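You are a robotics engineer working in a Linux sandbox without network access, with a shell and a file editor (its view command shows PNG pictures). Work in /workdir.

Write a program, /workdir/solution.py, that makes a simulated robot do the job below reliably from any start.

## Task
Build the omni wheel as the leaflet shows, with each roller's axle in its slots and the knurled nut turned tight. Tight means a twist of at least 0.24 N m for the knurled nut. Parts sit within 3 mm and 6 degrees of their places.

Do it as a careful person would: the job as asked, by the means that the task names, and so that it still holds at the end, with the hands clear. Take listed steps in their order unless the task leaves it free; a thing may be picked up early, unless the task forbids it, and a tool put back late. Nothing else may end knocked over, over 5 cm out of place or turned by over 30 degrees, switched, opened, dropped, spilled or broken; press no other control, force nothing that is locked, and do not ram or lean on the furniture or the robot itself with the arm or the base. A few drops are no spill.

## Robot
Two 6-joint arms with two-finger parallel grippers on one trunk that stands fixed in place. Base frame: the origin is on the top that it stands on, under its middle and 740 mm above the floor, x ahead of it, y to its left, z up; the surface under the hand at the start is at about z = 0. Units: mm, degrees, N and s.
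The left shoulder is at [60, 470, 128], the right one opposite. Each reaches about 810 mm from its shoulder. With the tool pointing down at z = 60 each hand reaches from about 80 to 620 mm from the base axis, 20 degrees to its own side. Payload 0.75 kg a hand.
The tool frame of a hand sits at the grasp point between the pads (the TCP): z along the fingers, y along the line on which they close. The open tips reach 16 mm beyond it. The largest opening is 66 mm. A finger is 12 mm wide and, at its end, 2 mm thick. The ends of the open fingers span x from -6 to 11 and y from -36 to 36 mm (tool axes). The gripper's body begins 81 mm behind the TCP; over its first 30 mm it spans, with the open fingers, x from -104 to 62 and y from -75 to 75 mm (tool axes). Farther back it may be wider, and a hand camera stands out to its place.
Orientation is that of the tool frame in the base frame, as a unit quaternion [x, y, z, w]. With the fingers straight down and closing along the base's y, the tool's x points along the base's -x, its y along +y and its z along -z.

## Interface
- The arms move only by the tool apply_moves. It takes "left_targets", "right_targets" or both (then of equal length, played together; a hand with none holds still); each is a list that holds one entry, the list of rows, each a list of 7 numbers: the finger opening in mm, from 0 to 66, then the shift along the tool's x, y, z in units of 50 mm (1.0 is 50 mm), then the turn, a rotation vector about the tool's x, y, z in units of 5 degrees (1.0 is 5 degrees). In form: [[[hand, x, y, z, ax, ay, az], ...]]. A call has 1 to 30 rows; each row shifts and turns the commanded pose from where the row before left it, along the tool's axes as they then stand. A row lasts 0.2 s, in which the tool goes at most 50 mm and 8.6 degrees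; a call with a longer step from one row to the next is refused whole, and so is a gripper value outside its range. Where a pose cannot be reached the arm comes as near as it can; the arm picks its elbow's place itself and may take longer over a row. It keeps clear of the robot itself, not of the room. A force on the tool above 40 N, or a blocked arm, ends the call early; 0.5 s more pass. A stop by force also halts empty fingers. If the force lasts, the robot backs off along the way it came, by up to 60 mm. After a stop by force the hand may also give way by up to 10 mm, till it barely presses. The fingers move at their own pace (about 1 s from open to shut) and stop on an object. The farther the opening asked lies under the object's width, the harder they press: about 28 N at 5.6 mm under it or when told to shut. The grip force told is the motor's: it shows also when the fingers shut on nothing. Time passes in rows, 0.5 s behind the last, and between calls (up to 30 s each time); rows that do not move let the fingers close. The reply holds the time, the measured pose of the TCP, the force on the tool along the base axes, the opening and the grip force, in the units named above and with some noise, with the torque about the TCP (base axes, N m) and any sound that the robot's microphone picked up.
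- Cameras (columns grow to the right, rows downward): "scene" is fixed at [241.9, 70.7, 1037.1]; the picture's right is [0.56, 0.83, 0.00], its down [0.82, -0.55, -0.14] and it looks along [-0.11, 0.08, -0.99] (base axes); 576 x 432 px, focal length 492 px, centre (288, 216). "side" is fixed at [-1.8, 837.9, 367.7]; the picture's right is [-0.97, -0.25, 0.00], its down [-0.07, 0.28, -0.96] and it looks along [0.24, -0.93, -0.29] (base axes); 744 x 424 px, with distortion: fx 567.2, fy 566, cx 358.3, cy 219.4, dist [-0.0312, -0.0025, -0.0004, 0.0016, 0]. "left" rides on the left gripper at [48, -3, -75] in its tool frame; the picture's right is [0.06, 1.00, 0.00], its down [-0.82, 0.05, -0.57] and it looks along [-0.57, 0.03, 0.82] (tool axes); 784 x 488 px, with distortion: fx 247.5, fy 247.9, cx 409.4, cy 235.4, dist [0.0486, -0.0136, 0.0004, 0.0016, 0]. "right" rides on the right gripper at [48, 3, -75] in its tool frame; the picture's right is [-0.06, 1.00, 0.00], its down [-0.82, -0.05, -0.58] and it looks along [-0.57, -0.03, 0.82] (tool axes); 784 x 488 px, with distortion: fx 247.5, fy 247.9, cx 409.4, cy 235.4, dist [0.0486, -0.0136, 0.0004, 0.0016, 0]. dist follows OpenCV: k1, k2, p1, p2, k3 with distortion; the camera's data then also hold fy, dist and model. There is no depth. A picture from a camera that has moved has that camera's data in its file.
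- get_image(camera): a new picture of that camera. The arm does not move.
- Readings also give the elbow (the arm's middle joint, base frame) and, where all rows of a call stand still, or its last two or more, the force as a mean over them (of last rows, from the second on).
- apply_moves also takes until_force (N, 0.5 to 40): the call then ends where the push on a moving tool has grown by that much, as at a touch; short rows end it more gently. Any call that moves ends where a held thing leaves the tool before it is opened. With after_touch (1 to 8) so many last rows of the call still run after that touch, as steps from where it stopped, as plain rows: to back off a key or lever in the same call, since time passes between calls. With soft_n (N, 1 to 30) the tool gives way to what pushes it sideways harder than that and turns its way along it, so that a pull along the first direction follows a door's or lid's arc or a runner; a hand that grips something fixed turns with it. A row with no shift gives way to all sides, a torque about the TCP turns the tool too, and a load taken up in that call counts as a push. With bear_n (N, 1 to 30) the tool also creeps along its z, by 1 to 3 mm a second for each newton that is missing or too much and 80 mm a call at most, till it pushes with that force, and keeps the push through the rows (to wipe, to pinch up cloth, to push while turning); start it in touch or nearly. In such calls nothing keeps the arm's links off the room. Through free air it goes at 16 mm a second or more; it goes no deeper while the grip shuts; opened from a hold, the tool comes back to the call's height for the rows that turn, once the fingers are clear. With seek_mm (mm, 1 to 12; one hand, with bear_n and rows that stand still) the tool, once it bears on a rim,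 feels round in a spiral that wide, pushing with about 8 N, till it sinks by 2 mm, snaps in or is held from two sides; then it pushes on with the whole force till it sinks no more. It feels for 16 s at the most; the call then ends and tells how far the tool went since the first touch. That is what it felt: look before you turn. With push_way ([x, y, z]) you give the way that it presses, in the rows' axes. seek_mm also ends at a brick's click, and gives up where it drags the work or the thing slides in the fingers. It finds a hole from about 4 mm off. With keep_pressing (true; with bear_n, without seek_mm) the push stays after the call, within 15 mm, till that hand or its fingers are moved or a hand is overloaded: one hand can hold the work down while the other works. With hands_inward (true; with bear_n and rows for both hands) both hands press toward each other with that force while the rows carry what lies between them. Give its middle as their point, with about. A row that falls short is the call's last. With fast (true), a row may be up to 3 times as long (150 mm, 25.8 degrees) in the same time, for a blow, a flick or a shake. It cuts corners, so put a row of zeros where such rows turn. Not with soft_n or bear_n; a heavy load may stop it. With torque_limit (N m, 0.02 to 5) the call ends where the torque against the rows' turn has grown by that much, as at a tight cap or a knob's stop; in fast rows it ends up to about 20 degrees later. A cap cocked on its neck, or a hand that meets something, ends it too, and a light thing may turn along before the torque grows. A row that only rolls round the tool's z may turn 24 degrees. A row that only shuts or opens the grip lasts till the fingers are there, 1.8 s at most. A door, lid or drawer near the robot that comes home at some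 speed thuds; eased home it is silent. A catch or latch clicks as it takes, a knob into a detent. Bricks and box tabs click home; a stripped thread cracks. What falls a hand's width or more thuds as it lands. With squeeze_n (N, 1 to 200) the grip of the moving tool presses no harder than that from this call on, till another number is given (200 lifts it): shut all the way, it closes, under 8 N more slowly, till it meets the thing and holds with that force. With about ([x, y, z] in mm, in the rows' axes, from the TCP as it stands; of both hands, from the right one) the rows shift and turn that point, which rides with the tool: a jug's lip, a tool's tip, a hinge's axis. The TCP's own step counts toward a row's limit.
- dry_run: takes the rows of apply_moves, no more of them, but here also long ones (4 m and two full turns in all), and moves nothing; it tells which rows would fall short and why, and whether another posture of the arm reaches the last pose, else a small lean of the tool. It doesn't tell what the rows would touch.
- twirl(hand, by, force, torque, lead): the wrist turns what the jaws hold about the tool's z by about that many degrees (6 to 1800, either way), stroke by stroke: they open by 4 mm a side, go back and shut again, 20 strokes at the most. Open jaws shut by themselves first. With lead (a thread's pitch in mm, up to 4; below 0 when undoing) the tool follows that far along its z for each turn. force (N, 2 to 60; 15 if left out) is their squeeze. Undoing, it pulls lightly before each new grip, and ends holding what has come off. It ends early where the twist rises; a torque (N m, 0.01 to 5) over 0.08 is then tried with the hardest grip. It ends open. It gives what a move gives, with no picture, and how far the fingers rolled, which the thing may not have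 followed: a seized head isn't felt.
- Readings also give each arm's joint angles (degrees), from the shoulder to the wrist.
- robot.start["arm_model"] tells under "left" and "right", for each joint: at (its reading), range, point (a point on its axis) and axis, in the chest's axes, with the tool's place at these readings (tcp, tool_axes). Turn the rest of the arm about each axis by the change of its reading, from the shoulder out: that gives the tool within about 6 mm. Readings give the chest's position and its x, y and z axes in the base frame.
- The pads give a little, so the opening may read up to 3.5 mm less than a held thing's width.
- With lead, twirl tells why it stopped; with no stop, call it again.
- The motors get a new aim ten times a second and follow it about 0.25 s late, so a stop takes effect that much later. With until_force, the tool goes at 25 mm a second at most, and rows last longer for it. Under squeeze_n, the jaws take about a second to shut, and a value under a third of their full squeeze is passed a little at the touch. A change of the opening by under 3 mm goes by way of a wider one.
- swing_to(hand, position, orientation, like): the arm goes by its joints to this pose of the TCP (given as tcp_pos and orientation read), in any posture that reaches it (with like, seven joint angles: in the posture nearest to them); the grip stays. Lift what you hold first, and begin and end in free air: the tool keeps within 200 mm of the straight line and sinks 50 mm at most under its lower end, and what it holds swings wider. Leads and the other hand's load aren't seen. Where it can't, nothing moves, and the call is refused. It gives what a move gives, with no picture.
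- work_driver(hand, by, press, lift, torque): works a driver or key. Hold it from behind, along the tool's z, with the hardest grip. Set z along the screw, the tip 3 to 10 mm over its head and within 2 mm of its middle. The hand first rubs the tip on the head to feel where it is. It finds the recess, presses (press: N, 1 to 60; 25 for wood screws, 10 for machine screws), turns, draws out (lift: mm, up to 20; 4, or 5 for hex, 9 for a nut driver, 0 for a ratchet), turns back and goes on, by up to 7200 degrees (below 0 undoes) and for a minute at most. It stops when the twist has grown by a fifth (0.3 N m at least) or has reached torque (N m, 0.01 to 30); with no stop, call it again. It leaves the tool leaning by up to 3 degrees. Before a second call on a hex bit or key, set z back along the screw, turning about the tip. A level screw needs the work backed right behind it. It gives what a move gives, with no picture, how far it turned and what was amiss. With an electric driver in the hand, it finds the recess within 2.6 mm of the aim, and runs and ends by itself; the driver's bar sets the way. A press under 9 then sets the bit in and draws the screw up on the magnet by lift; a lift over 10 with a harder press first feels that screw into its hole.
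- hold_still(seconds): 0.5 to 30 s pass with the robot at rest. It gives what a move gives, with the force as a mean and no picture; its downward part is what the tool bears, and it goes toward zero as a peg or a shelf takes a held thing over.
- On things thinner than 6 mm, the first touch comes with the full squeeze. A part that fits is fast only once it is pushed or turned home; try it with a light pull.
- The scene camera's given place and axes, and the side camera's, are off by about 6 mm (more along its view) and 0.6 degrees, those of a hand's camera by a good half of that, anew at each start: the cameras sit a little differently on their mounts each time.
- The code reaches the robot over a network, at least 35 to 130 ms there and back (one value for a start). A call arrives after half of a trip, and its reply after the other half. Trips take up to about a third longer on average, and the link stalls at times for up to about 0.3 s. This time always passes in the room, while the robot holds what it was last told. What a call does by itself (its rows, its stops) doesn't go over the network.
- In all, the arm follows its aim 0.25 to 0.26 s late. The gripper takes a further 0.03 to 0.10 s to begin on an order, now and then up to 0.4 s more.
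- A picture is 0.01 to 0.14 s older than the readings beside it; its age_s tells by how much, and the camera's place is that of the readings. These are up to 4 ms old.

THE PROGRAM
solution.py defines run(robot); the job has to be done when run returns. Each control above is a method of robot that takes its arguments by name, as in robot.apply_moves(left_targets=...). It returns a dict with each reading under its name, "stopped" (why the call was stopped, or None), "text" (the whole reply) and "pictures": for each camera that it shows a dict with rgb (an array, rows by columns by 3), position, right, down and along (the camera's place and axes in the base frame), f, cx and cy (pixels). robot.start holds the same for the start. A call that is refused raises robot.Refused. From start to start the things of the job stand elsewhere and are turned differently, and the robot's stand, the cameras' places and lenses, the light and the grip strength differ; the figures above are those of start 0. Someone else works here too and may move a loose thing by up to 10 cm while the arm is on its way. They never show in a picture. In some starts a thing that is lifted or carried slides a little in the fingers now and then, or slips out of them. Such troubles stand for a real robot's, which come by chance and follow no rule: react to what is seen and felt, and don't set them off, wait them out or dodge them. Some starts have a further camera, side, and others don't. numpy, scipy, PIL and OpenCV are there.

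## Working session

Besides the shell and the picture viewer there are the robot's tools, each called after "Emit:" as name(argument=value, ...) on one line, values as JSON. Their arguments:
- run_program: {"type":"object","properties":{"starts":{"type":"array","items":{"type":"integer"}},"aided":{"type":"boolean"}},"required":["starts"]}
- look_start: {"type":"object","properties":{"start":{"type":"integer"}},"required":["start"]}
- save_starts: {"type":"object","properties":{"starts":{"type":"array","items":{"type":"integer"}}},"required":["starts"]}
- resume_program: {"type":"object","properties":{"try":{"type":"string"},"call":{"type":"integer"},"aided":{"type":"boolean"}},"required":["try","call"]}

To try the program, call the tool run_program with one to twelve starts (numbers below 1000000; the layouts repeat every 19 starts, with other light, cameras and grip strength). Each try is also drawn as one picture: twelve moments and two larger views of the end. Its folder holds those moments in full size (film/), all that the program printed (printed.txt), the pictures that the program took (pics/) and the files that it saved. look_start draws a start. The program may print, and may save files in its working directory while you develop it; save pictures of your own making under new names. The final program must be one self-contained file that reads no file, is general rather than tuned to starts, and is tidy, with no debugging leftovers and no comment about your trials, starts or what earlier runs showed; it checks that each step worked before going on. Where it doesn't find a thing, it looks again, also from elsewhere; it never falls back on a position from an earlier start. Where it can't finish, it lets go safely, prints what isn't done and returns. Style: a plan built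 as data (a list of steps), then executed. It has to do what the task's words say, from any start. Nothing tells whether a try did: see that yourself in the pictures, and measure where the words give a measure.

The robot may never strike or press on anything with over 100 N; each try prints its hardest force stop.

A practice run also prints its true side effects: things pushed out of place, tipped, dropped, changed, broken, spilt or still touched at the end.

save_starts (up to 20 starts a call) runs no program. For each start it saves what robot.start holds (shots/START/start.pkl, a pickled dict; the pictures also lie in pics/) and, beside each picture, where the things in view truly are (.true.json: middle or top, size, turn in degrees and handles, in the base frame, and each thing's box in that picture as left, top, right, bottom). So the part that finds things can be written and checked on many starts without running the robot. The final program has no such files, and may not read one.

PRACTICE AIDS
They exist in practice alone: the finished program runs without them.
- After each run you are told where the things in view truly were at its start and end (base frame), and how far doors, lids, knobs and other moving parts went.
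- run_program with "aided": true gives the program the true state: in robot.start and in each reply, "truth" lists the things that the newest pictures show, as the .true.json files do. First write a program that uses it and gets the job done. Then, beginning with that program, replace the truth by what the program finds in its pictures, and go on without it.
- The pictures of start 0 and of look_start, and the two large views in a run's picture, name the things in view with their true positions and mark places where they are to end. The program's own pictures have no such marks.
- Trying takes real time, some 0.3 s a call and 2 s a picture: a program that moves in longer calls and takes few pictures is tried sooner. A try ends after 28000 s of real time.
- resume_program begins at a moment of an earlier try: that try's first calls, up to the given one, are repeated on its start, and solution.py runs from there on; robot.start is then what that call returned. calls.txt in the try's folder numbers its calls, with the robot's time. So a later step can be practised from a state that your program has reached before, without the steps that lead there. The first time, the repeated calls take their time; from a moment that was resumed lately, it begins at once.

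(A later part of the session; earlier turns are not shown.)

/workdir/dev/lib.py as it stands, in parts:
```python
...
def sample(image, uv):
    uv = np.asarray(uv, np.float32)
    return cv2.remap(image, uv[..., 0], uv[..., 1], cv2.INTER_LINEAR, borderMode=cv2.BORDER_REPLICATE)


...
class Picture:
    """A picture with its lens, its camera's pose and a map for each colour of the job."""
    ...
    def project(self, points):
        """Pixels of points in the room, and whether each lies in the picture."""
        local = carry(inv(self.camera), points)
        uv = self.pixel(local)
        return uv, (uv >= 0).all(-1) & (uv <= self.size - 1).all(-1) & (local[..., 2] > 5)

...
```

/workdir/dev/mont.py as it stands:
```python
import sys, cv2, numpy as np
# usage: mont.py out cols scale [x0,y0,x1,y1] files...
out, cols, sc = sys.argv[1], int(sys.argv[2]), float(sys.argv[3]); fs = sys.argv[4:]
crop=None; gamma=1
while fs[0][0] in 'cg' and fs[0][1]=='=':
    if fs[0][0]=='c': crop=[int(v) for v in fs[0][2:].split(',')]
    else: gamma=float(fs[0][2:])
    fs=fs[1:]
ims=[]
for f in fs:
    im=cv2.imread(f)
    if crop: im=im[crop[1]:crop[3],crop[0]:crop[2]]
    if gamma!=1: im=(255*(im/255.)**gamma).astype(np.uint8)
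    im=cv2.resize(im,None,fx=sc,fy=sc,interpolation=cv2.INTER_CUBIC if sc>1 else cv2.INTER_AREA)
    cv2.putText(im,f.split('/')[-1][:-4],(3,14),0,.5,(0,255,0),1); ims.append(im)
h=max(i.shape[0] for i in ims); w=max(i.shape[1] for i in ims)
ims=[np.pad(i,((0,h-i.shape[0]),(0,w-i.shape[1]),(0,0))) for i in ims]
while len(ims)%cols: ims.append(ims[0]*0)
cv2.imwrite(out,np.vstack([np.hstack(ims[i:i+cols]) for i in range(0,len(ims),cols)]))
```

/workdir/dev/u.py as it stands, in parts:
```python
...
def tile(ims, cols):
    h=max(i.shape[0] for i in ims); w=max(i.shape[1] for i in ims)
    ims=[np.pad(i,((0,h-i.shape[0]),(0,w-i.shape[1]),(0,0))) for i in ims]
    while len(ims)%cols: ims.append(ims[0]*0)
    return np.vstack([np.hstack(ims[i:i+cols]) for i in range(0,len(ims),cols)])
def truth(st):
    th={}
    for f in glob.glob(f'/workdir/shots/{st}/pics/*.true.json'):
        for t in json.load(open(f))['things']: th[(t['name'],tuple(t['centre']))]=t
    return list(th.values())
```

```bash
cd /workdir && cat dev/t_roll.py dev/t_top.py dev/t_nut.py dev/t_nut3.py dev/t_data.py dev/lay.py
```

```text
def run(robot):
    th = {}
    for t in robot.start['truth']: th.setdefault(t['name'], []).append(t)
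    L, R = Arm(robot, 'left'), Arm(robot, 'right')
    park(L); park(R)
    A = L
    hub = calibrate(A, th['lower hub'][0]['centre'])
    print('hub', hub[:3, 3], heading(hub))
    def snap(tag, extra=None):
        r = robot.get_image(camera=A.side)
        LOG.append((tag, A.side, r['pictures'][A.side], A.pose, A.mount, A.opening, extra, r.get('truth')))
        pickle.dump(LOG, open('log.pkl', 'wb'))
    def facing(T):
        return min((T, T @ pose(rz(180))), key=lambda t: abs(A.joints(t)[5]))
    for k, t in enumerate(th['roller']):
        c = t['centre']
        A.glide(shift(z=120 - A.pose[2, 3]) @ A.pose)
        T = facing(pose(rz(t['yaw']) @ DOWN, (c[0], c[1], 70)))
        A.glide(shift(z=50) @ T); A.glide(T, 10)
        f = see_roller(A, c)
        print('roller', c, t['yaw'], f.pose[:3, 3], round(heading(f.pose), 1), f.count, round(f.share, 2))
        G = facing(flat(f.pose, ROLLER_RADIUS) @ pose(DOWN)) @ shift(-3, 0, -7.5)
        A.grip = 40
        A.descend(G, (28, 14, 5, 0))
        print(' at grasp', to_six(inv(G) @ A.pose), A.force)
        A.set_grip(16)
        print(' shut', A.opening, A.reply[A.side + '_grasp_force'], to_six(inv(G) @ A.pose))
        rel = inv(A.pose) @ flat(f.pose, ROLLER_RADIUS)
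        A.glide(shift(z=25) @ A.pose, 5)
        A.glide(shift(z=75 - A.pose[2, 3]) @ A.pose)
        snap('held', rel)
        S = hub @ pose(rz(60*k)) @ pose(rz(90), (SLOT_RADIUS, 0, AXLE_HEIGHT))
        P = facing(S @ pose(DOWN)) @ shift(-3, 0, -7.5)
        A.glide(shift(z=55) @ P); A.descend(P, (40, 28))
        snap('hover', (rel, hub))
        pic = A.look()
        h = fit_shape(pic, LOWER_HUB, hub, (3, 3, 1, .5, .5, 3), (10, 7, 4, 3, 2), pic.black_things())
        print(' hub', to_six(inv(hub) @ h.pose), h.count, round(h.share, 2), h.spread)
        hub = flat(h.pose)
        S = hub @ pose(rz(60*k)) @ pose(rz(90), (SLOT_RADIUS, 0, AXLE_HEIGHT))
        P = facing(S @ pose(DOWN)) @ shift(-3, 0, -7.5)
        for height in (21, 15, 9, 4, 0.5):
            A.nudge(shift(z=height) @ P, gain=.7)
            print('  ', height, to_six(inv(P) @ A.pose), A.force)
        snap('in', (rel, hub))
        A.set_grip(31)
        snap('open', (rel, hub))
        A.glide(shift(z=25) @ A.pose, 3)
        print(' up', to_six(inv(P) @ A.pose))
        A.grip = 66
        A.glide(shift(z=35) @ A.pose)
        snap('after', (rel, hub))
    park(A)
    A.glide(pose(DOWN, (700, 300, 230)))
    print(A.reply['stopped'], A.reply['text'][:600])
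def run(robot):
    L, R = Arm(robot, 'left'), Arm(robot, 'right')
    A = R
    sync(L); sync(R)
    hub = calibrate(A, (323, 8))
    print('hub', hub[:3, 3], heading(hub))
    A.glide(turned(A, pose(DOWN, (310, -191, 130)), 10)); A.glide(shift(z=-40) @ A.pose, 10)
    f = see_hub(A, UPPER_HUB, (310, -191))
    print('upper', f.pose[:3, 3], f.count, f.share)
    U = flat(f.pose)
    G = turned(A, U @ pose(DOWN, (0, 0, 10.5 + TIP)), 60) @ shift(-2)
    A.grip = 60
    A.descend(G, (28, 14, 5, 0))
    A.set_grip(36)
    rel = inv(A.pose) @ U
    A.glide(shift(z=25) @ A.pose, 5); A.glide(shift(z=45) @ A.pose)
    pic = A.look()
    h = fit_shape(pic, UPPER_HUB, A.pose @ rel, (3, 3, 2, 3, 3, 3))
    print('held', to_six(inv(A.pose @ rel) @ h.pose), h.count, h.share, h.spread)
    rel = inv(A.pose) @ h.pose
    snap(A, 'held', rel, 'side')
    P = min((hub @ pose(rz(a), (0, 0, HUB_TOP)) @ inv(rel) for a in range(0, 360, 60)), key=lambda t: abs(A.joints(t)[5]))
    A.glide(shift(z=62) @ P); A.descend(P, (48, 40))
    pic = A.look(); pic.hide(UPPER_HUB, A.pose @ rel, 2)
    h = fit_shape(pic, with_rollers(LOWER_HUB, range(6)), hub, (3, 3, 1, .5, .5, 3))
    print(' hub', to_six(inv(hub) @ h.pose), h.count, round(h.share, 2), h.spread)
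    snap(A, 'hover', (rel, hub))
    for height in (35, 31, 27, 22, 14, 7, 2, 0):
        A.nudge(shift(z=height) @ P, gain=.7)
        print('  ', height, to_six(inv(P) @ A.pose), A.force)
        if height in (22, 0): print(snap(A, 'down', (rel, hub)))
    A.set_grip(58)
    A.glide(shift(z=25) @ A.pose, 3); A.grip = 66; A.glide(shift(z=35) @ A.pose)
    print(snap(A, 'after', (rel, hub))); snap(A, 'after', None, 'side')
    A.glide(turned(A, pose(DOWN, (313, -312, 110)), 10)); A.glide(shift(z=-40) @ A.pose, 10)
    pic = A.look()
    g = pose(None, (313, -312, 0))
    g = best_guess(pic, NUT, g, [shift(x, y) @ g for x in range(-30, 31, 2) for y in range(-30, 31, 2)])
    f = fit_shape(pic, NUT, g, (10, 10, 3, .5, .5, .01))
    print('nut', f.pose[:3, 3], f.count, f.share)
    N = flat(f.pose)
    G = turned(A, N @ pose(DOWN, (0, 0, 3 + TIP)), 10)
    A.grip = 50
    A.descend(G, (28, 14, 5, 0))
    A.set_grip(26)
    rel = inv(A.pose) @ N
    A.glide(shift(z=25) @ A.pose, 5); A.glide(shift(z=45) @ A.pose)
    pic = A.look()
    h = fit_shape(pic, NUT, A.pose @ rel, (3, 3, 2, 3, 3, .01))
    print('held', A.opening, to_six(rel), to_six(inv(A.pose @ rel) @ h.pose), h.count, h.share, h.spread)
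    rel = inv(A.pose) @ h.pose
    P = turned(A, hub @ pose(DOWN, (0, 0, BOLT_TOP + rel[2, 3])), 10)
    A.glide(shift(z=35) @ P); A.descend(P, (22, 14))
    pic = A.look(); pic.hide(NUT, A.pose @ rel, 2)
    h = fit_shape(pic, with_rollers(UPPER_HUB, range(6), HUB_TOP), hub @ shift(z=HUB_TOP), (3, 3, 1, .5, .5, 3))
    print(' wheel', to_six(inv(hub) @ h.pose), h.count, round(h.share, 2), h.spread)
    snap(A, 'hover', (rel, hub))
    P = turned(A, flat(h.pose) @ pose(DOWN, (0, 0, BOLT_TOP + rel[2, 3])), 10) 
    P = P @ shift(-rel[0, 3], -rel[1, 3])
    for height in (8, 4, 2):
        A.nudge(shift(z=height) @ P, gain=.7)
        print('  ', height, to_six(inv(P) @ A.pose), A.force)
    snap(A, 'hover', (rel, hub))
    print('ARM', repr(A.mount.tolist()), repr(A.offsets.tolist()), repr(hub.tolist()), repr(A.command.tolist()))
    pickle.dump((A.mount, A.offsets, hub, A.command, P, rel), open('state.pkl', 'wb'))
def run(robot):
    A = Arm(robot, 'right')
    A.mount, A.offsets, hub, A.command, P, rel = [np.array(x) for x in STATE]
    A.aim = inverse(A.side, A.command); A.grip = 26
    W = [hub @ shift(z=16)]
    def show(tag, pic=True):
        d = A.pose[:3, 3] - P[:3, 3]
        print(tag, round(A.reply['t']), d, round(A.q[5], 1), 'tilt %.1f' % tilt(A.pose), A.force, A.torque[2], A.opening, A.reply['stopped'], 'lead', A.aim - A.q)
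        if pic: print('    ', list(snap(A, tag, W[0]).values()))
    def wheel():
        pic = A.look()
        g = best_guess(pic, with_rollers(UPPER_HUB, range(6), 16), W[0], [W[0] @ pose(rz(a)) for a in range(-30, 30, 3)])
        pic.hide(NUT, pose(None, W[0][:3, 3] + [0, 0, 22]), 4); pic.hide(NUT, pose(None, W[0][:3, 3] + [0, 0, 30]), 4)
        h = fit_shape(pic, with_rollers(UPPER_HUB, range(6), 16), g, (3, 3, 2, .5, .5, 5))
        print('     wheel', h.pose[:3, 3], round(heading(h.pose), 1), h.count, round(h.share, 2), (inv(A.pose) @ h.pose)[:3, 3])
        if h.good(50, .5): W[0] = flat(h.pose, 16)
    def lead(F):
        z = forward(A.side, A.q)[2, 3]
        J = np.array([forward(A.side, A.q + .01 * e)[2, 3] - z for e in np.eye(6)]) * 100 * 57.3 / 1000
        return -F * J * np.array([0, .6, .35, 0, 0, 0])
    def roll(deg, per, **o):
        n = math.ceil(abs(deg) / per)
        A.command = A.command @ pose(rz(deg)); A.aim = inverse(A.side, A.command)
        return A.play([[float(A.grip), 0, 0, 0, 0, 0, deg / n / 5]] * n, **o)
    def lean(d):
        a = A.aim.copy(); return A.play(A.rows([a + d * k / 3 for k in (1, 2, 3)]))
    A.nudge(shift(z=-2) @ P, gain=0.7); show('touch'); wheel()
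    for i in range(9):
        d = lead(8); lean(d); show('press', False)
        st = roll(150 - A.q[5], 24, torque_limit=0.15); show('turn'); wheel()
        if st: break
        lean(-d); show('ease', False)
        A.set_grip(44)
        roll(-150 - A.q[5], 24); show('back', False)
        T = A.pose.copy(); T[:2, 3] = W[0][:2, 3]; T[:3, :3] = rz(heading(T) + 180) @ DOWN; T[2, 3] = P[2, 3] - 1.46 * (i + .5) - 1
        A.nudge(T, gain=.7)
        A.set_grip(26); show('shut', False)
    print(A.reply['text'][-400:])
    A.play(A.still(3)); show('rest')
    pickle.dump((A.mount, A.offsets, hub, A.command, P, rel), open('state.pkl', 'wb'))
def run(robot):
    A = Arm(robot, 'right')
    A.mount, A.offsets, hub, _, P, rel = [np.array(x) for x in STATE]
    A.grip = 26
    def show(tag, pic=True):
        d = A.pose[:3, 3] - P[:3, 3]
        print(tag, d, round(A.q[5], 1), 'tilt %.1f' % tilt(A.pose), A.force, A.torque[2], A.opening, A.reply['stopped'], 'lead', (A.aim - A.q)[[0, 5]],
              [v[1] for v in snap(A, tag).values()][::2] if pic else '')
    def lead(F):
        z = forward(A.side, A.q)[2, 3]
        J = np.array([forward(A.side, A.q + .01 * e)[2, 3] - z for e in np.eye(6)]) * 100 * 57.3 / 1000
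        return -F * J * np.array([0, .36, .22, 0, 0, 0])
    def roll(deg, per, **o):
        n = math.ceil(abs(deg) / per)
        A.command = A.command @ pose(rz(deg)); A.aim = inverse(A.side, A.command)
        return A.play([[float(A.grip), 0, 0, 0, 0, 0, deg / n / 5]] * n + A.still(3), **o)
    def lean(d):
        a = A.aim.copy(); return A.play(A.rows([a + d * k / 3 for k in (1, 2, 3)]) + A.still(3))
    W = pose(rz(6), (329.5, -10.7, 16))
    def wheel():
        pic = A.look()
        g = best_guess(pic, with_rollers(UPPER_HUB, range(6), 16), W, [W @ pose(rz(a)) for a in range(-30, 30, 3)])
        pic.hide(NUT, pose(None, W[:3, 3] + [0, 0, 20]), 4)
        h = fit_shape(pic, with_rollers(UPPER_HUB, range(6), 16), g, (3, 3, 2, .5, .5, 5))
        print('     wheel', h.pose[:3, 3], round(heading(h.pose), 1), h.count, round(h.share, 2), (inv(A.pose) @ h.pose)[:3, 3])
        W[:] = flat(h.pose, 16)
    def over(tip, x):
        T = A.pose.copy(); T[:2, 3] = W[:2, 3]; T[:3, :3] = rz(heading(T) + 180) @ DOWN; T[2, 3] = tip + TIP
        return T @ shift(-x)
    B = Arm(robot, 'left'); sync(B); B.offsets = np.array([0.97, .05, -.41, 3.74, .07, 1.68])
    A.set_grip(44); A.glide(over(70, 0), 5)
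    roll(115 - A.q[5], 24)
    wheel(); A.descend(over(42, 2), (18, 10, 4, 0)); wheel()
    A.set_grip(0); show('hard')
    hub = pose(rz(8), (317.8, -6.2, 0))
    spot = min((carry(hub @ pose(rz(30 + 60 * k)), [51, 0, 24]) for k in range(6)), key=lambda p: norm(p - shoulder('left')))
    def leaning(p, lean):
        def miss(x):
            T = forward('left', np.array([x[0], x[1], x[2], 0, x[3], 0]) + B.offsets)
            return np.r_[carry(T, [8, 0, TIP]) - p, x[1] + x[2] + x[3] - (180 - lean)]
        x = least_squares(miss, B.q[[0, 1, 2, 4]]).x
        return np.array([x[0], x[1], x[2], 0, x[3], 0])
    def go(q, n):
        path = B.q + (q - B.q) * np.linspace(0, 1, n + 1)[1:, None]
        st = B.follow(path)
        print('  helper', st, B.q, 'tip', carry(B.pose, [8, 0, TIP]) - spot, B.force, B.opening)
    back = (shoulder('left') - spot) * [1, 1, 0]; back /= norm(back)
    B.grip = 0
    go(leaning(spot + 120 * back + [0, 0, 110], 0), 14)
    go(leaning(spot + 60 * back + [0, 0, 80], 50), 14)
    go(leaning(spot + [0, 0, 22], 50), 8)
    for h in (12, 5, -1, -7):
        q = leaning(spot + [0, 0, h], 50); lead_ = B.aim - B.q
        B.play(B.rows(B.q + (q - B.q) * np.linspace(0, 1, 5)[1:, None] + lead_))
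        print('  helper', B.q, 'tip', carry(B.pose, [8, 0, TIP]) - spot, B.force)
    snap(A, 'x')
    z = carry(forward('left', B.q), [8, 0, TIP])[2]
    J = np.array([carry(forward('left', B.q + .01 * e), [8, 0, TIP])[2] - z for e in np.eye(6)]) * 100 * 57.3 / 1000
    d = -J * np.array([0, .36, .22, 0, 1.3, 0])
    for F in (6, 6, 6):
        a = B.aim.copy(); B.play(B.rows([a + F * d * k / 3 for k in (1, 2, 3)]) + B.still(3))
        print('  helper', B.reply['stopped'], B.q, 'tip', carry(B.pose, [8, 0, TIP]) - spot, B.force, B.torque)
    for k in range(14):
        roll(3, 1)
        show('  turn')
    print(A.reply['text'][-300:])
    B.read(A.reply); print('  helper', B.q, 'tip', carry(B.pose, [8, 0, TIP]) - spot, B.force, B.torque)
    A.set_grip(50)
    a = B.aim.copy(); B.play(B.rows([a - 18 * d * k / 3 for k in (1, 2, 3)]))
    go(leaning(spot + [0, 0, 22], 50), 6)
    go(leaning(spot + 60 * back + [0, 0, 80], 50), 8)
    go(leaning(spot + 120 * back + [0, 0, 110], 0), 14)
def run(robot):
    th = {}
    for t in robot.start['truth']: th.setdefault(t['name'], []).append(t)
    L, R = Arm(robot, 'left'), Arm(robot, 'right')
    def jgo(A, q, step=8):
        n = max(1, math.ceil(np.abs(q - A.q).max() / step), math.ceil(norm(forward(A.side, q)[:3, 3] - A.told[:3, 3]) / 40))
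        st = A.follow(A.q + (q - A.q) * np.linspace(0, 1, n + 1)[1:, None])
        if st: print(st)
    for A in (L, R):
        T = A.pose.copy(); T[0, 3] = min(T[0, 3], 270); T[2, 3] = min(max(T[2, 3], 200), 260)
        if A.joints(T)[2] > 40: A.glide(T)
        jgo(A, A.joints(pose(DOWN, (270, -SIGN[A.side] * 470, 250))))
    snap(L, 'park', None, 'scene')
    for A in (L, R):
        A.calibrate_mount()
        for a in (-135, -45, 45, 135):
            q = A.q.copy(); q[5] = a; jgo(A, q); snap(A, 'around')
    for t in th['roller']:
        if t['centre'][2] > 14:
            c = t['centre']
            jgo(L, L.joints(pose(DOWN, (200, 250, 150))))
            for a in (0, 90, 180):
                T = pose(rz(t['yaw'] + a) @ DOWN, (c[0], c[1], 70))
                jgo(L, L.joints(T)); snap(L, 'holder')
from u import *
for st in range(19):
    S=pickle.load(open(f'../shots/{st}/start.pkl','rb')); th=truth(st)
    g=lambda n:[t for t in th if t['name']==n]
    c=lambda n:[tuple(int(v) for v in t['centre'][:2]) for t in g(n)]
    print(st, 'L',np.round(S['left_tcp_pos']),np.round(S['left_joint angles'][5:]),'R',np.round(S['right_tcp_pos']),'leaf',c('leaflet'),g('leaflet')[0]['yaw'],'hub',c('lower hub'),'up',c('upper hub'),'nut',c('knurled nut'),'bin',c('parts bin'), len(g('roller')), np.round(S['pictures']['scene']['position']))
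```

```bash
cd /workdir && ls runs runs/023_start19 runs/023_start19/pics shots/0 shots/0/pics && cat shots/0/pics/*scene*.true.json | head -c 3500
```

```text
runs:
002_start0
003_start0
004_start0
005_start4
006_start12
006_start13
006_start16
006_start18
006_start4
006_start7
007_start4
007_start7
008_start4
009_start4
009_start7
010_start4
011_start4
012_start4
013_start4
014_start4
015_start14
015_start17
015_start2
015_start4
015_start5
015_start7
016_start4
017_start4
018_start4
019_start4
020_start4
021_start4
022_start4
023_start19
023_start20
023_start21
023_start22
023_start24
023_start25
023_start27
023_start29
023_start31
023_start34

runs/023_start19:
calls.txt
film
film.png
log.pkl
pics
printed.txt
solution.py

runs/023_start19/pics:
000_left.json
000_left.png
000_right.json
000_right.png
000_scene.json
000_scene.png
000_side.json
000_side.png
006_scene.json
006_scene.png
007_left.json
007_left.png
009_left.json
009_left.png
012_left.json
012_left.png
014_left.json
014_left.png
017_left.json
017_left.png
018_right.json
018_right.png
020_right.json
020_right.png
023_right.json
023_right.png
025_right.json
025_right.png
028_right.json
028_right.png

shots/0:
pics
start.pkl

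shots/0/pics:
000_left.json
000_left.png
000_left.true.json
000_right.json
000_right.png
000_right.true.json
000_scene.json
000_scene.png
000_scene.true.json
000_side.json
000_side.png
000_side.true.json
{"time_s": 0.0, "things": [{"name": "lower hub", "centre": [173.0, -14.0, 23.0], "size": [118.0, 122.0, 46.0], "yaw": 20.0, "tilt": 0, "foot_top_z": [0.0, 46.0], "box": [204, 250, 263, 308]}, {"name": "roller", "centre": [246.0, 99.0, 12.0], "size": [44.0, 23.0, 23.0], "yaw": 168.0, "tilt": 0, "foot_top_z": [0.0, 23.0], "box": [291, 268, 306, 288]}, {"name": "roller", "centre": [333.0, 134.0, 12.0], "size": [44.0, 23.0, 23.0], "yaw": -76.0, "tilt": 0, "foot_top_z": [0.0, 23.0], "box": [328, 295, 345, 312]}, {"name": "roller", "centre": [58.0, 248.0, 12.0], "size": [44.0, 23.0, 23.0], "yaw": -45.0, "tilt": 0, "foot_top_z": [0.0, 23.0], "box": [301, 154, 313, 174]}, {"name": "roller", "centre": [200.0, 345.0, 12.0], "size": [44.0, 23.0, 23.0], "yaw": 179.0, "tilt": 0, "foot_top_z": [0.0, 23.0], "box": [375, 185, 390, 202]}, {"name": "roller", "centre": [18.0, 170.0, 12.0], "size": [44.0, 23.0, 23.0], "yaw": 122.0, "tilt": 0, "foot_top_z": [0.0, 23.0], "box": [259, 159, 273, 178]}, {"name": "roller", "centre": [381.0, 285.0, 12.0], "size": [44.0, 23.0, 23.0], "yaw": -131.0, "tilt": 0, "foot_top_z": [0.0, 23.0], "box": [399, 275, 421, 287]}, {"name": "upper hub", "centre": [257.0, -190.0, 10.0], "size": [118.0, 122.0, 20.0], "yaw": -1.0, "tilt": 0, "foot_top_z": [0.0, 20.0], "box": [155, 331, 214, 385]}, {"name": "knurled nut", "centre": [184.0, -312.0, 8.0], "size": [34.0, 34.0, 15.0], "yaw": 109.0, "tilt": 0, "foot_top_z": [0.0, 15.0], "box": [104, 357, 123, 375]}, {"name": "leaflet", "centre": [477.0, -19.0, 133.0], "size": [420.0, 193.0, 265.0], "yaw": -95.0, "tilt": 0,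 "foot_top_z": [0.0, 265.0], "box": [269, 312, 463, 432]}, {"name": "roller holder", "centre": [205.0, 230.0, 10.0], "size": [132.0, 128.0, 21.0], "yaw": -90.0, "tilt": 0, "foot_top_z": [0.0, 21.0], "box": [296, 185, 382, 269]}, {"name": "parts bin", "centre": [490.0, 500.0, 63.0], "size": [150.0, 235.0, 125.0], "yaw": -90.0, "tilt": 0, "foot_top_z": [0.0, 125.0], "handles": [[376.0, 500.0, 65.0]], "box": [498, 192, 576, 341]}]}
```

View /workdir/start0/pics/000_scene.png

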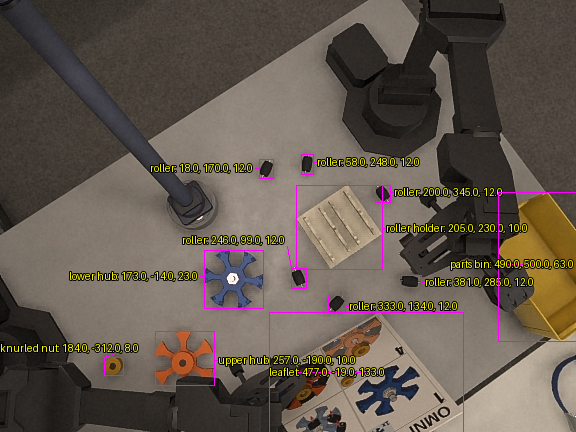

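```bash
cd /workdir && python3 dev/mont.py v/parked.png 3 1 runs/023_start{19,20,21,22,24,25,27,29,31}/pics/00[4-9]_scene.png; ls runs/023_start*/pics/*scene.png; python3 dev/lay.py 2>/dev/null || (cd dev && python3 lay.py)
```

```text
runs/023_start19/pics/000_scene.png
runs/023_start19/pics/006_scene.png
runs/023_start20/pics/000_scene.png
runs/023_start20/pics/006_scene.png
runs/023_start21/pics/000_scene.png
runs/023_start21/pics/006_scene.png
runs/023_start22/pics/000_scene.png
runs/023_start22/pics/006_scene.png
runs/023_start24/pics/000_scene.png
runs/023_start24/pics/006_scene.png
runs/023_start25/pics/000_scene.png
runs/023_start25/pics/006_scene.png
runs/023_start27/pics/000_scene.png
runs/023_start27/pics/006_scene.png
runs/023_start29/pics/000_scene.png
runs/023_start29/pics/005_scene.png
runs/023_start31/pics/000_scene.png
runs/023_start31/pics/006_scene.png
runs/023_start34/pics/000_scene.png
runs/023_start34/pics/006_scene.png
0 L [301. 291. 322.] [108.  36.] R [350. -55. 214.] leaf [(477, -19)] -95.0 hub [(173, -14)] up [(257, -190)] nut [(184, -312)] bin [(490, 500)] 6 [ 242.   71. 1037.]
1 L [418. 290. 215.] [90. 27.] R [342. -94. 214.] leaf [(491, -48)] -91.0 hub [(203, -40)] up [(138, -259)] nut [(259, -351)] bin [(540, 500)] 6 [-126.  450.  815.]
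2 L [321. 150. 236.] [96. 51.] R [ 337. -108.  214.] leaf [(580, -25)] -87.0 hub [(347, -62)] up [(82, -176)] nut [(347, -226)] bin [] 6 [ 174.  113. 1014.]
3 L [264. 325. 325.] [108.  35.] R [289.   3. 212.] leaf [(430, 2)] -88.0 hub [(150, 16)] up [(190, -189)] nut [(16, -125)] bin [(440, 500)] 6 [-133.  165. 1018.]
4 L [361. 212. 215.] [90. 40.] R [ 338. -105.  214.] leaf [(587, 16)] -85.0 hub [(323, 7)] up [(310, -191)] nut [(313, -312)] bin [(590, 500)] 6 [ 224. -158. 1368.]
5 L [340. 103. 213.] [96. 53.] R [ 343. -240.  267.] leaf [(569, -66)] -94.0 hub [(266, -76)] up [(210, -348)] nut [(388, -88)] bin [(590, 400)] 6 [ 440.   19. 1370.]
6 L [283. 214. 287.] [101.  49.] R [348. -69. 214.] leaf [(525, -48)] -80.0 hub [(209, 72)] up [(213, -140)] nut [(287, -357)] bin [] 6 [-125.   51. 1043.]
7 L [322. 269. 291.] [102.  38.] R [349. -62. 212.] leaf [(582, -14)] -90.0 hub [(334, 14)] up [(381, -200)] nut [(224, -337)] bin [(590, 500)] 6 [-119.  -60. 1002.]
8 L [372. 191. 215.] [92. 42.] R [276. -91. 270.] leaf [(463, -65)] -88.0 hub [(243, -57)] up [(240, -260)] nut [(108, -346)] bin [(490, 450)] 6 [-46.  39. 994.]
9 L [395. 385. 258.] [96. 14.] R [290.  -1. 212.] leaf [(550, 78)] -94.0 hub [(217, 71)] up [(201, -198)] nut [(390, -135)] bin [(540, 550)] 6 [   4.  -12. 1029.]
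10 L [344. 339. 269.] [97. 25.] R [ 396. -470.  204.] leaf [(501, -128)] -81.0 hub [(194, -27)] up [(253, -263)] nut [(55, -168)] bin [(540, 450)] 6 [-118.  -37. 1084.]
11 L [309. 174. 268.] [100.  50.] R [ 327. -135.  215.] leaf [(531, -131)] -88.0 hub [(303, 5)] up [(275, -174)] nut [(185, -373)] bin [(540, 450)] 6 [ 111. -101. 1073.]
12 L [336. 249. 276.] [100.  39.] R [346. -74. 213.] leaf [(537, -10)] -95.0 hub [(252, 77)] up [(257, -146)] nut [(58, -265)] bin [(540, 550)] 6 [  -5.  233. 1017.]
13 L [324. 142. 214.] [92. 51.] R [ 326. -137.  214.] leaf [(572, -45)] -94.0 hub [(305, 20)] up [(309, -155)] nut [(389, -297)] bin [] 6 [ 427. -213.  984.]
14 L [327. 135. 215.] [93. 51.] R [ 327. -136.  215.] leaf [(604, -73)] -88.0 hub [(312, -129)] up [(310, -369)] nut [(168, -243)] bin [(590, 400)] 6 [ -13. -123. 1060.]
15 L [268. 232. 334.] [110.  49.] R [351. -48. 213.] leaf [(591, -46)] -89.0 hub [(364, -10)] up [(154, -130)] nut [(393, -280)] bin [] 6 [ -74.  -60. 1388.]
16 L [343. 240. 244.] [94. 39.] R [353. -33. 213.] leaf [(606, 47)] -92.0 hub [(285, 11)] up [(337, -158)] nut [(150, -277)] bin [(590, 500)] 6 [  28.    2. 1023.]
17 L [376. 184. 214.] [92. 42.] R [284. -59. 243.] leaf [(532, -10)] -89.0 hub [(247, -18)] up [(214, -245)] nut [(384, -263)] bin [(540, 450)] 6 [ 553.  203. 1321.]
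18 L [310. 281. 306.] [104.  37.] R [289. -18. 213.] leaf [(574, 5)] -97.0 hub [(260, 36)] up [(316, -171)] nut [(165, -254)] bin [] 6 [ -13.  111. 1029.]
```

View /workdir/v/parked.png

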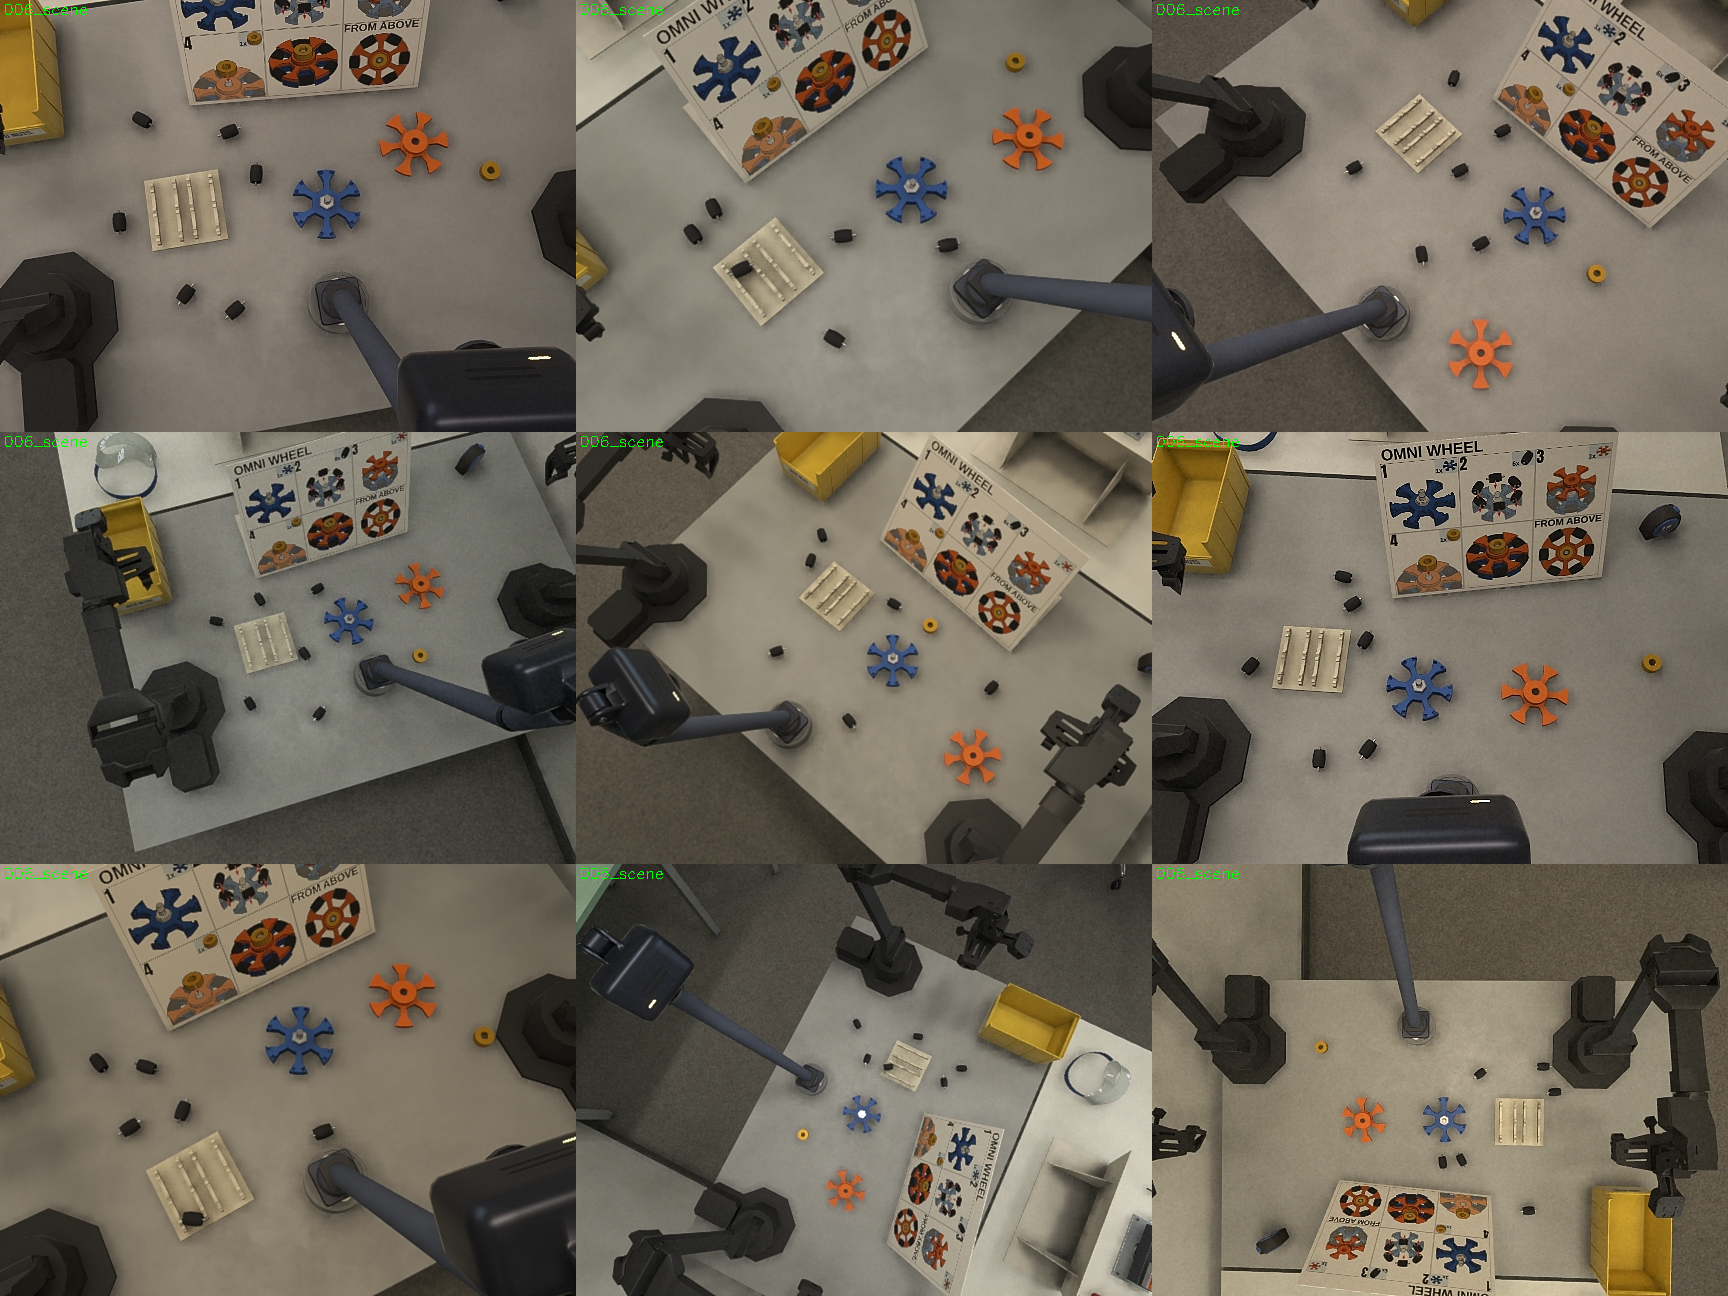

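```bash
cd /workdir/dev && cat > hv.py <<'EOF'
from u import *
ims=[]
for st in (20,27,29,34):
    L=pickle.load(open(f'../runs/023_start{st}/log.pkl','rb'))
    for e in L:
        if e[0]=='holder':
            im=e[2]['rgb'][20:260,270:560,::-1]
            ims.append(cv2.resize((255*(im/255.)**.8).astype(np.uint8),None,fx=2,fy=2,interpolation=cv2.INTER_CUBIC))
    th=L[0][7]
    print(st,[(t['name'],t['centre'],t['yaw'],t['tilt'],t['foot_top_z']) for t in th if t['name']=='roller holder' or (t['name']=='roller' and t['centre'][2]>14)])
cv2.imwrite('../v/holder.png',tile(ims,3))
for st in range(19):
    th=truth(st); h=[t for t in th if t['name']=='roller holder'][0]
    print(st,h['centre'],h['yaw'],[ (int(t['centre'][0]-h['centre'][0]),int(t['centre'][1]-h['centre'][1]),t['yaw']) for t in th if t['name']=='roller' and max(abs(t['centre'][0]-h['centre'][0]),abs(t['centre'][1]-h['centre'][1]))<100])
EOF
python3 hv.py
```

```text
20 [('roller', [281.0, 262.0, 19.0], 75.0, 0, [8.0, 31.0]), ('roller holder', [255.0, 230.0, 10.0], -90.0, 0, [0.0, 21.0])]
27 [('roller', [44.0, 226.0, 19.0], -121.0, 3, [7.0, 32.0]), ('roller holder', [91.0, 197.0, 10.0], -86.0, 0, [0.0, 21.0])]
29 [('roller', [204.0, 148.0, 17.0], 32.0, 0, [5.0, 28.0]), ('roller holder', [255.0, 180.0, 10.0], -90.0, 0, [0.0, 21.0])]
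34 [('roller', [265.0, 263.0, 17.0], 26.0, 0, [5.0, 28.0]), ('roller holder', [305.0, 230.0, 10.0], -90.0, 0, [0.0, 21.0])]
0 [205.0, 230.0, 10.0] -90.0 []
1 [255.0, 230.0, 10.0] -90.0 [(26, 32, 75.0)]
2 [305.0, 230.0, 10.0] -90.0 []
3 [155.0, 230.0, 10.0] -90.0 [(-56, -84, -163.0)]
4 [305.0, 230.0, 10.0] -90.0 []
5 [305.0, 130.0, 10.0] -90.0 []
6 [255.0, 280.0, 10.0] -90.0 [(41, -97, 156.0)]
7 [305.0, 230.0, 10.0] -90.0 []
8 [91.0, 197.0, 10.0] -86.0 [(-47, 29, -121.0)]
9 [255.0, 280.0, 10.0] -90.0 []
10 [255.0, 180.0, 10.0] -90.0 [(-51, -32, 32.0)]
11 [255.0, 180.0, 10.0] -90.0 []
12 [255.0, 280.0, 10.0] -90.0 [(-83, 93, -85.0)]
13 [305.0, 230.0, 10.0] -90.0 []
14 [305.0, 130.0, 10.0] -90.0 []
15 [305.0, 230.0, 10.0] -90.0 [(-40, 33, 26.0)]
16 [305.0, 230.0, 10.0] -90.0 [(91, 92, 74.0), (2, -87, -1.0)]
17 [255.0, 180.0, 10.0] -90.0 []
18 [305.0, 230.0, 10.0] -90.0 [(97, -28, -97.0)]
```

View /workdir/v/holder.png

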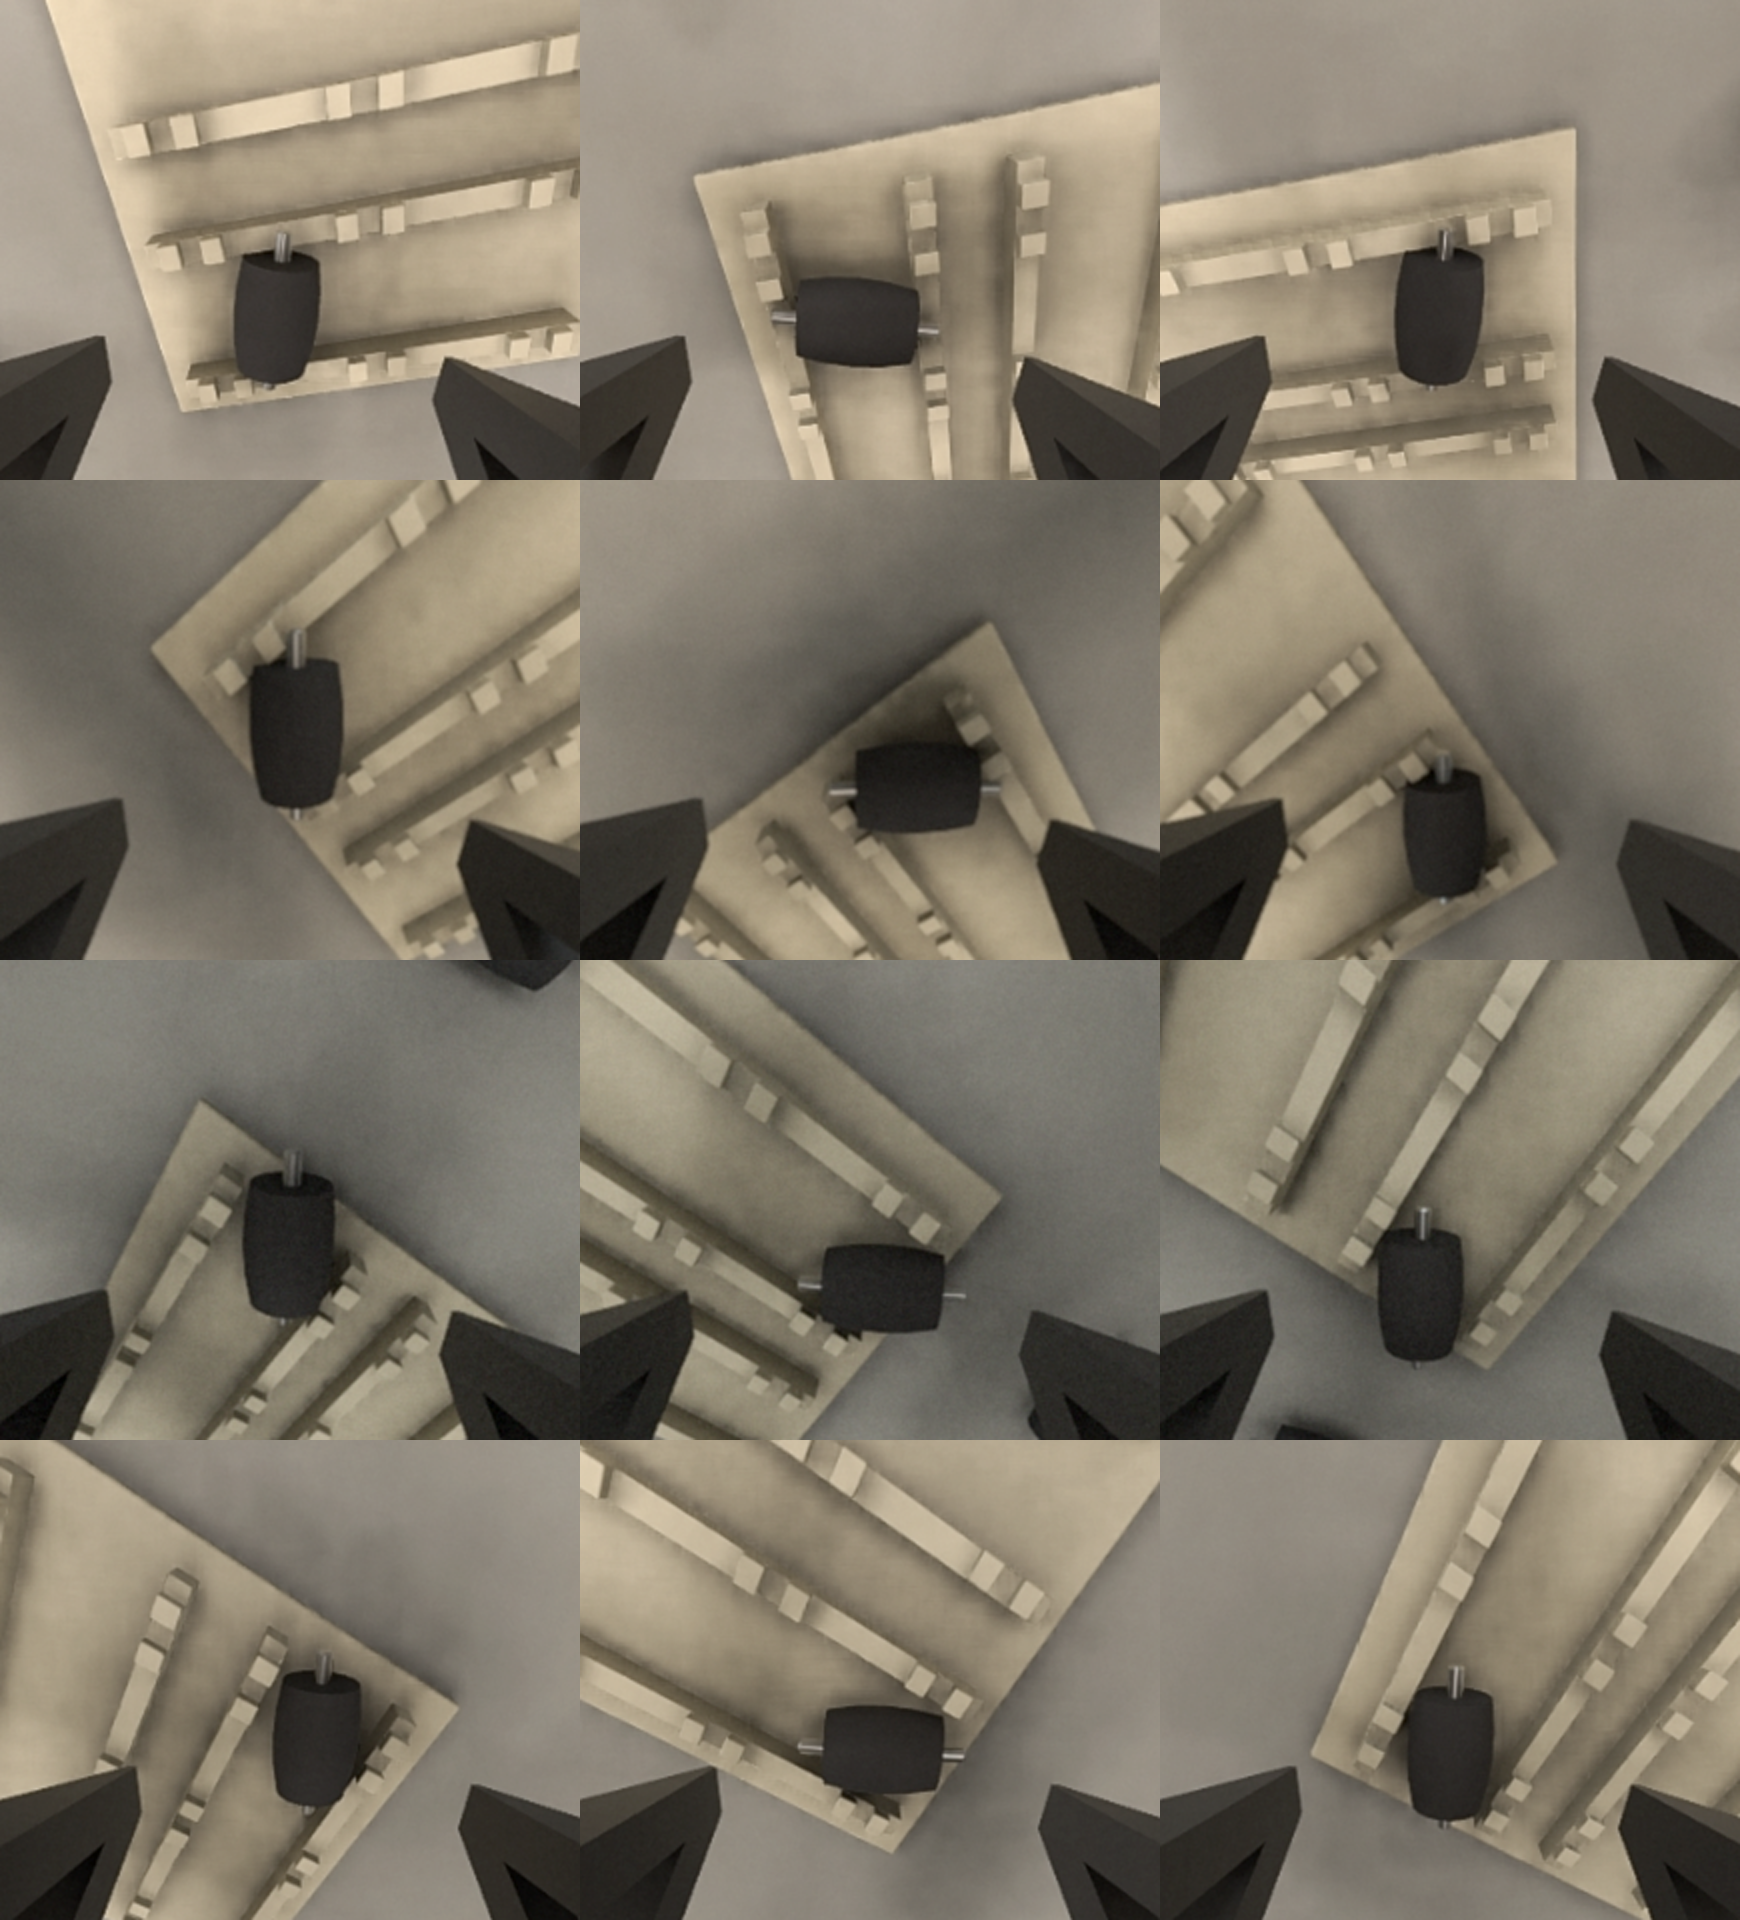

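```bash
cd /workdir/dev && cat > hv2.py <<'EOF'
from u import *
def chroma(data):
    image=data['rgb'].astype(np.float32)
    smooth = cv2.GaussianBlur(image, (0, 0), 0.7)
    pixels = smooth[::4, ::4].reshape(-1, 3)
    level = pixels.mean(1)
    grey = (level > 0.55 * np.percentile(level, 90)) & (np.ptp(pixels, axis=1) < 0.3 * level)
    balanced = smooth / np.median(pixels[grey] if grey.any() else pixels + 1, 0)
    r,g,b=np.log(balanced + 0.05).transpose(2, 0, 1)
    return (r+g)/2-b, r-g, balanced.max(2)
ims=[]
for st in (19,20,21,22,24,25,27,29,31,34):
    L=pickle.load(open(f'../runs/023_start{st}/log.pkl','rb'))
    es=[L[0]]+[e for e in L if e[0]=='holder'][:1]
    for e in es:
        c,rg,l=chroma(e[2])
        im=np.clip(128+c*500,0,255).astype(np.uint8)
        ims.append(cv2.resize(cv2.cvtColor(im,cv2.COLOR_GRAY2BGR),(432,324),interpolation=cv2.INTER_AREA))
        if e[0]=='park':
            p=Picture(e[2]); h=[t for t in e[7] if t['name']=='roller holder'][0]['centre']
            g=np.stack(np.meshgrid(np.arange(-40,40,4),np.arange(-40,40,4),[10]),-1).reshape(-1,1,3)+[h[0],h[1],0]
            uv,_=p.project(g)
            a=np.radians(np.arange(0,360,3)); o=np.stack([h[0]+125*np.cos(a),h[1]+125*np.sin(a),0*a],-1)[:,None]
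            uo,_=p.project(o)
            print(st,np.percentile(sample(c,uv),[10,50,90]),np.percentile(sample(c,uo),[10,50,90]),np.median(sample(rg,uv)),np.median(sample(l,uv)))
cv2.imwrite('../v/holder.png',tile(ims,4))
EOF
python3 hv2.py
```

```text
19 [0.1  0.13 0.14] [-0.01  0.    0.01] 0.03744058 1.3023869
20 [0.09 0.11 0.12] [-0.02 -0.01 -0.  ] 0.032685135 1.1331958
21 [0.1  0.12 0.18] [-0.01 -0.    0.01] 0.034862854 1.2117486
22 [0.1  0.11 0.12] [-0.01 -0.    0.01] 0.035526395 1.3236058
24 [0.1  0.12 0.15] [-0.02 -0.01  0.01] 0.042938486 1.1815085
25 [0.11 0.12 0.15] [-0.01 -0.    0.01] 0.03643566 1.1465421
27 [0.1  0.12 0.13] [-0.    0.    0.01] 0.035680987 1.2257915
29 [0.1  0.11 0.13] [-0.01 -0.01  0.  ] 0.03886924 1.2001134
31 [0.08 0.1  0.12] [-0.03 -0.01  0.  ] 0.037745915 1.2953174
34 [0.1  0.11 0.14] [-0.01 -0.    0.  ] 0.033026338 1.178773
```

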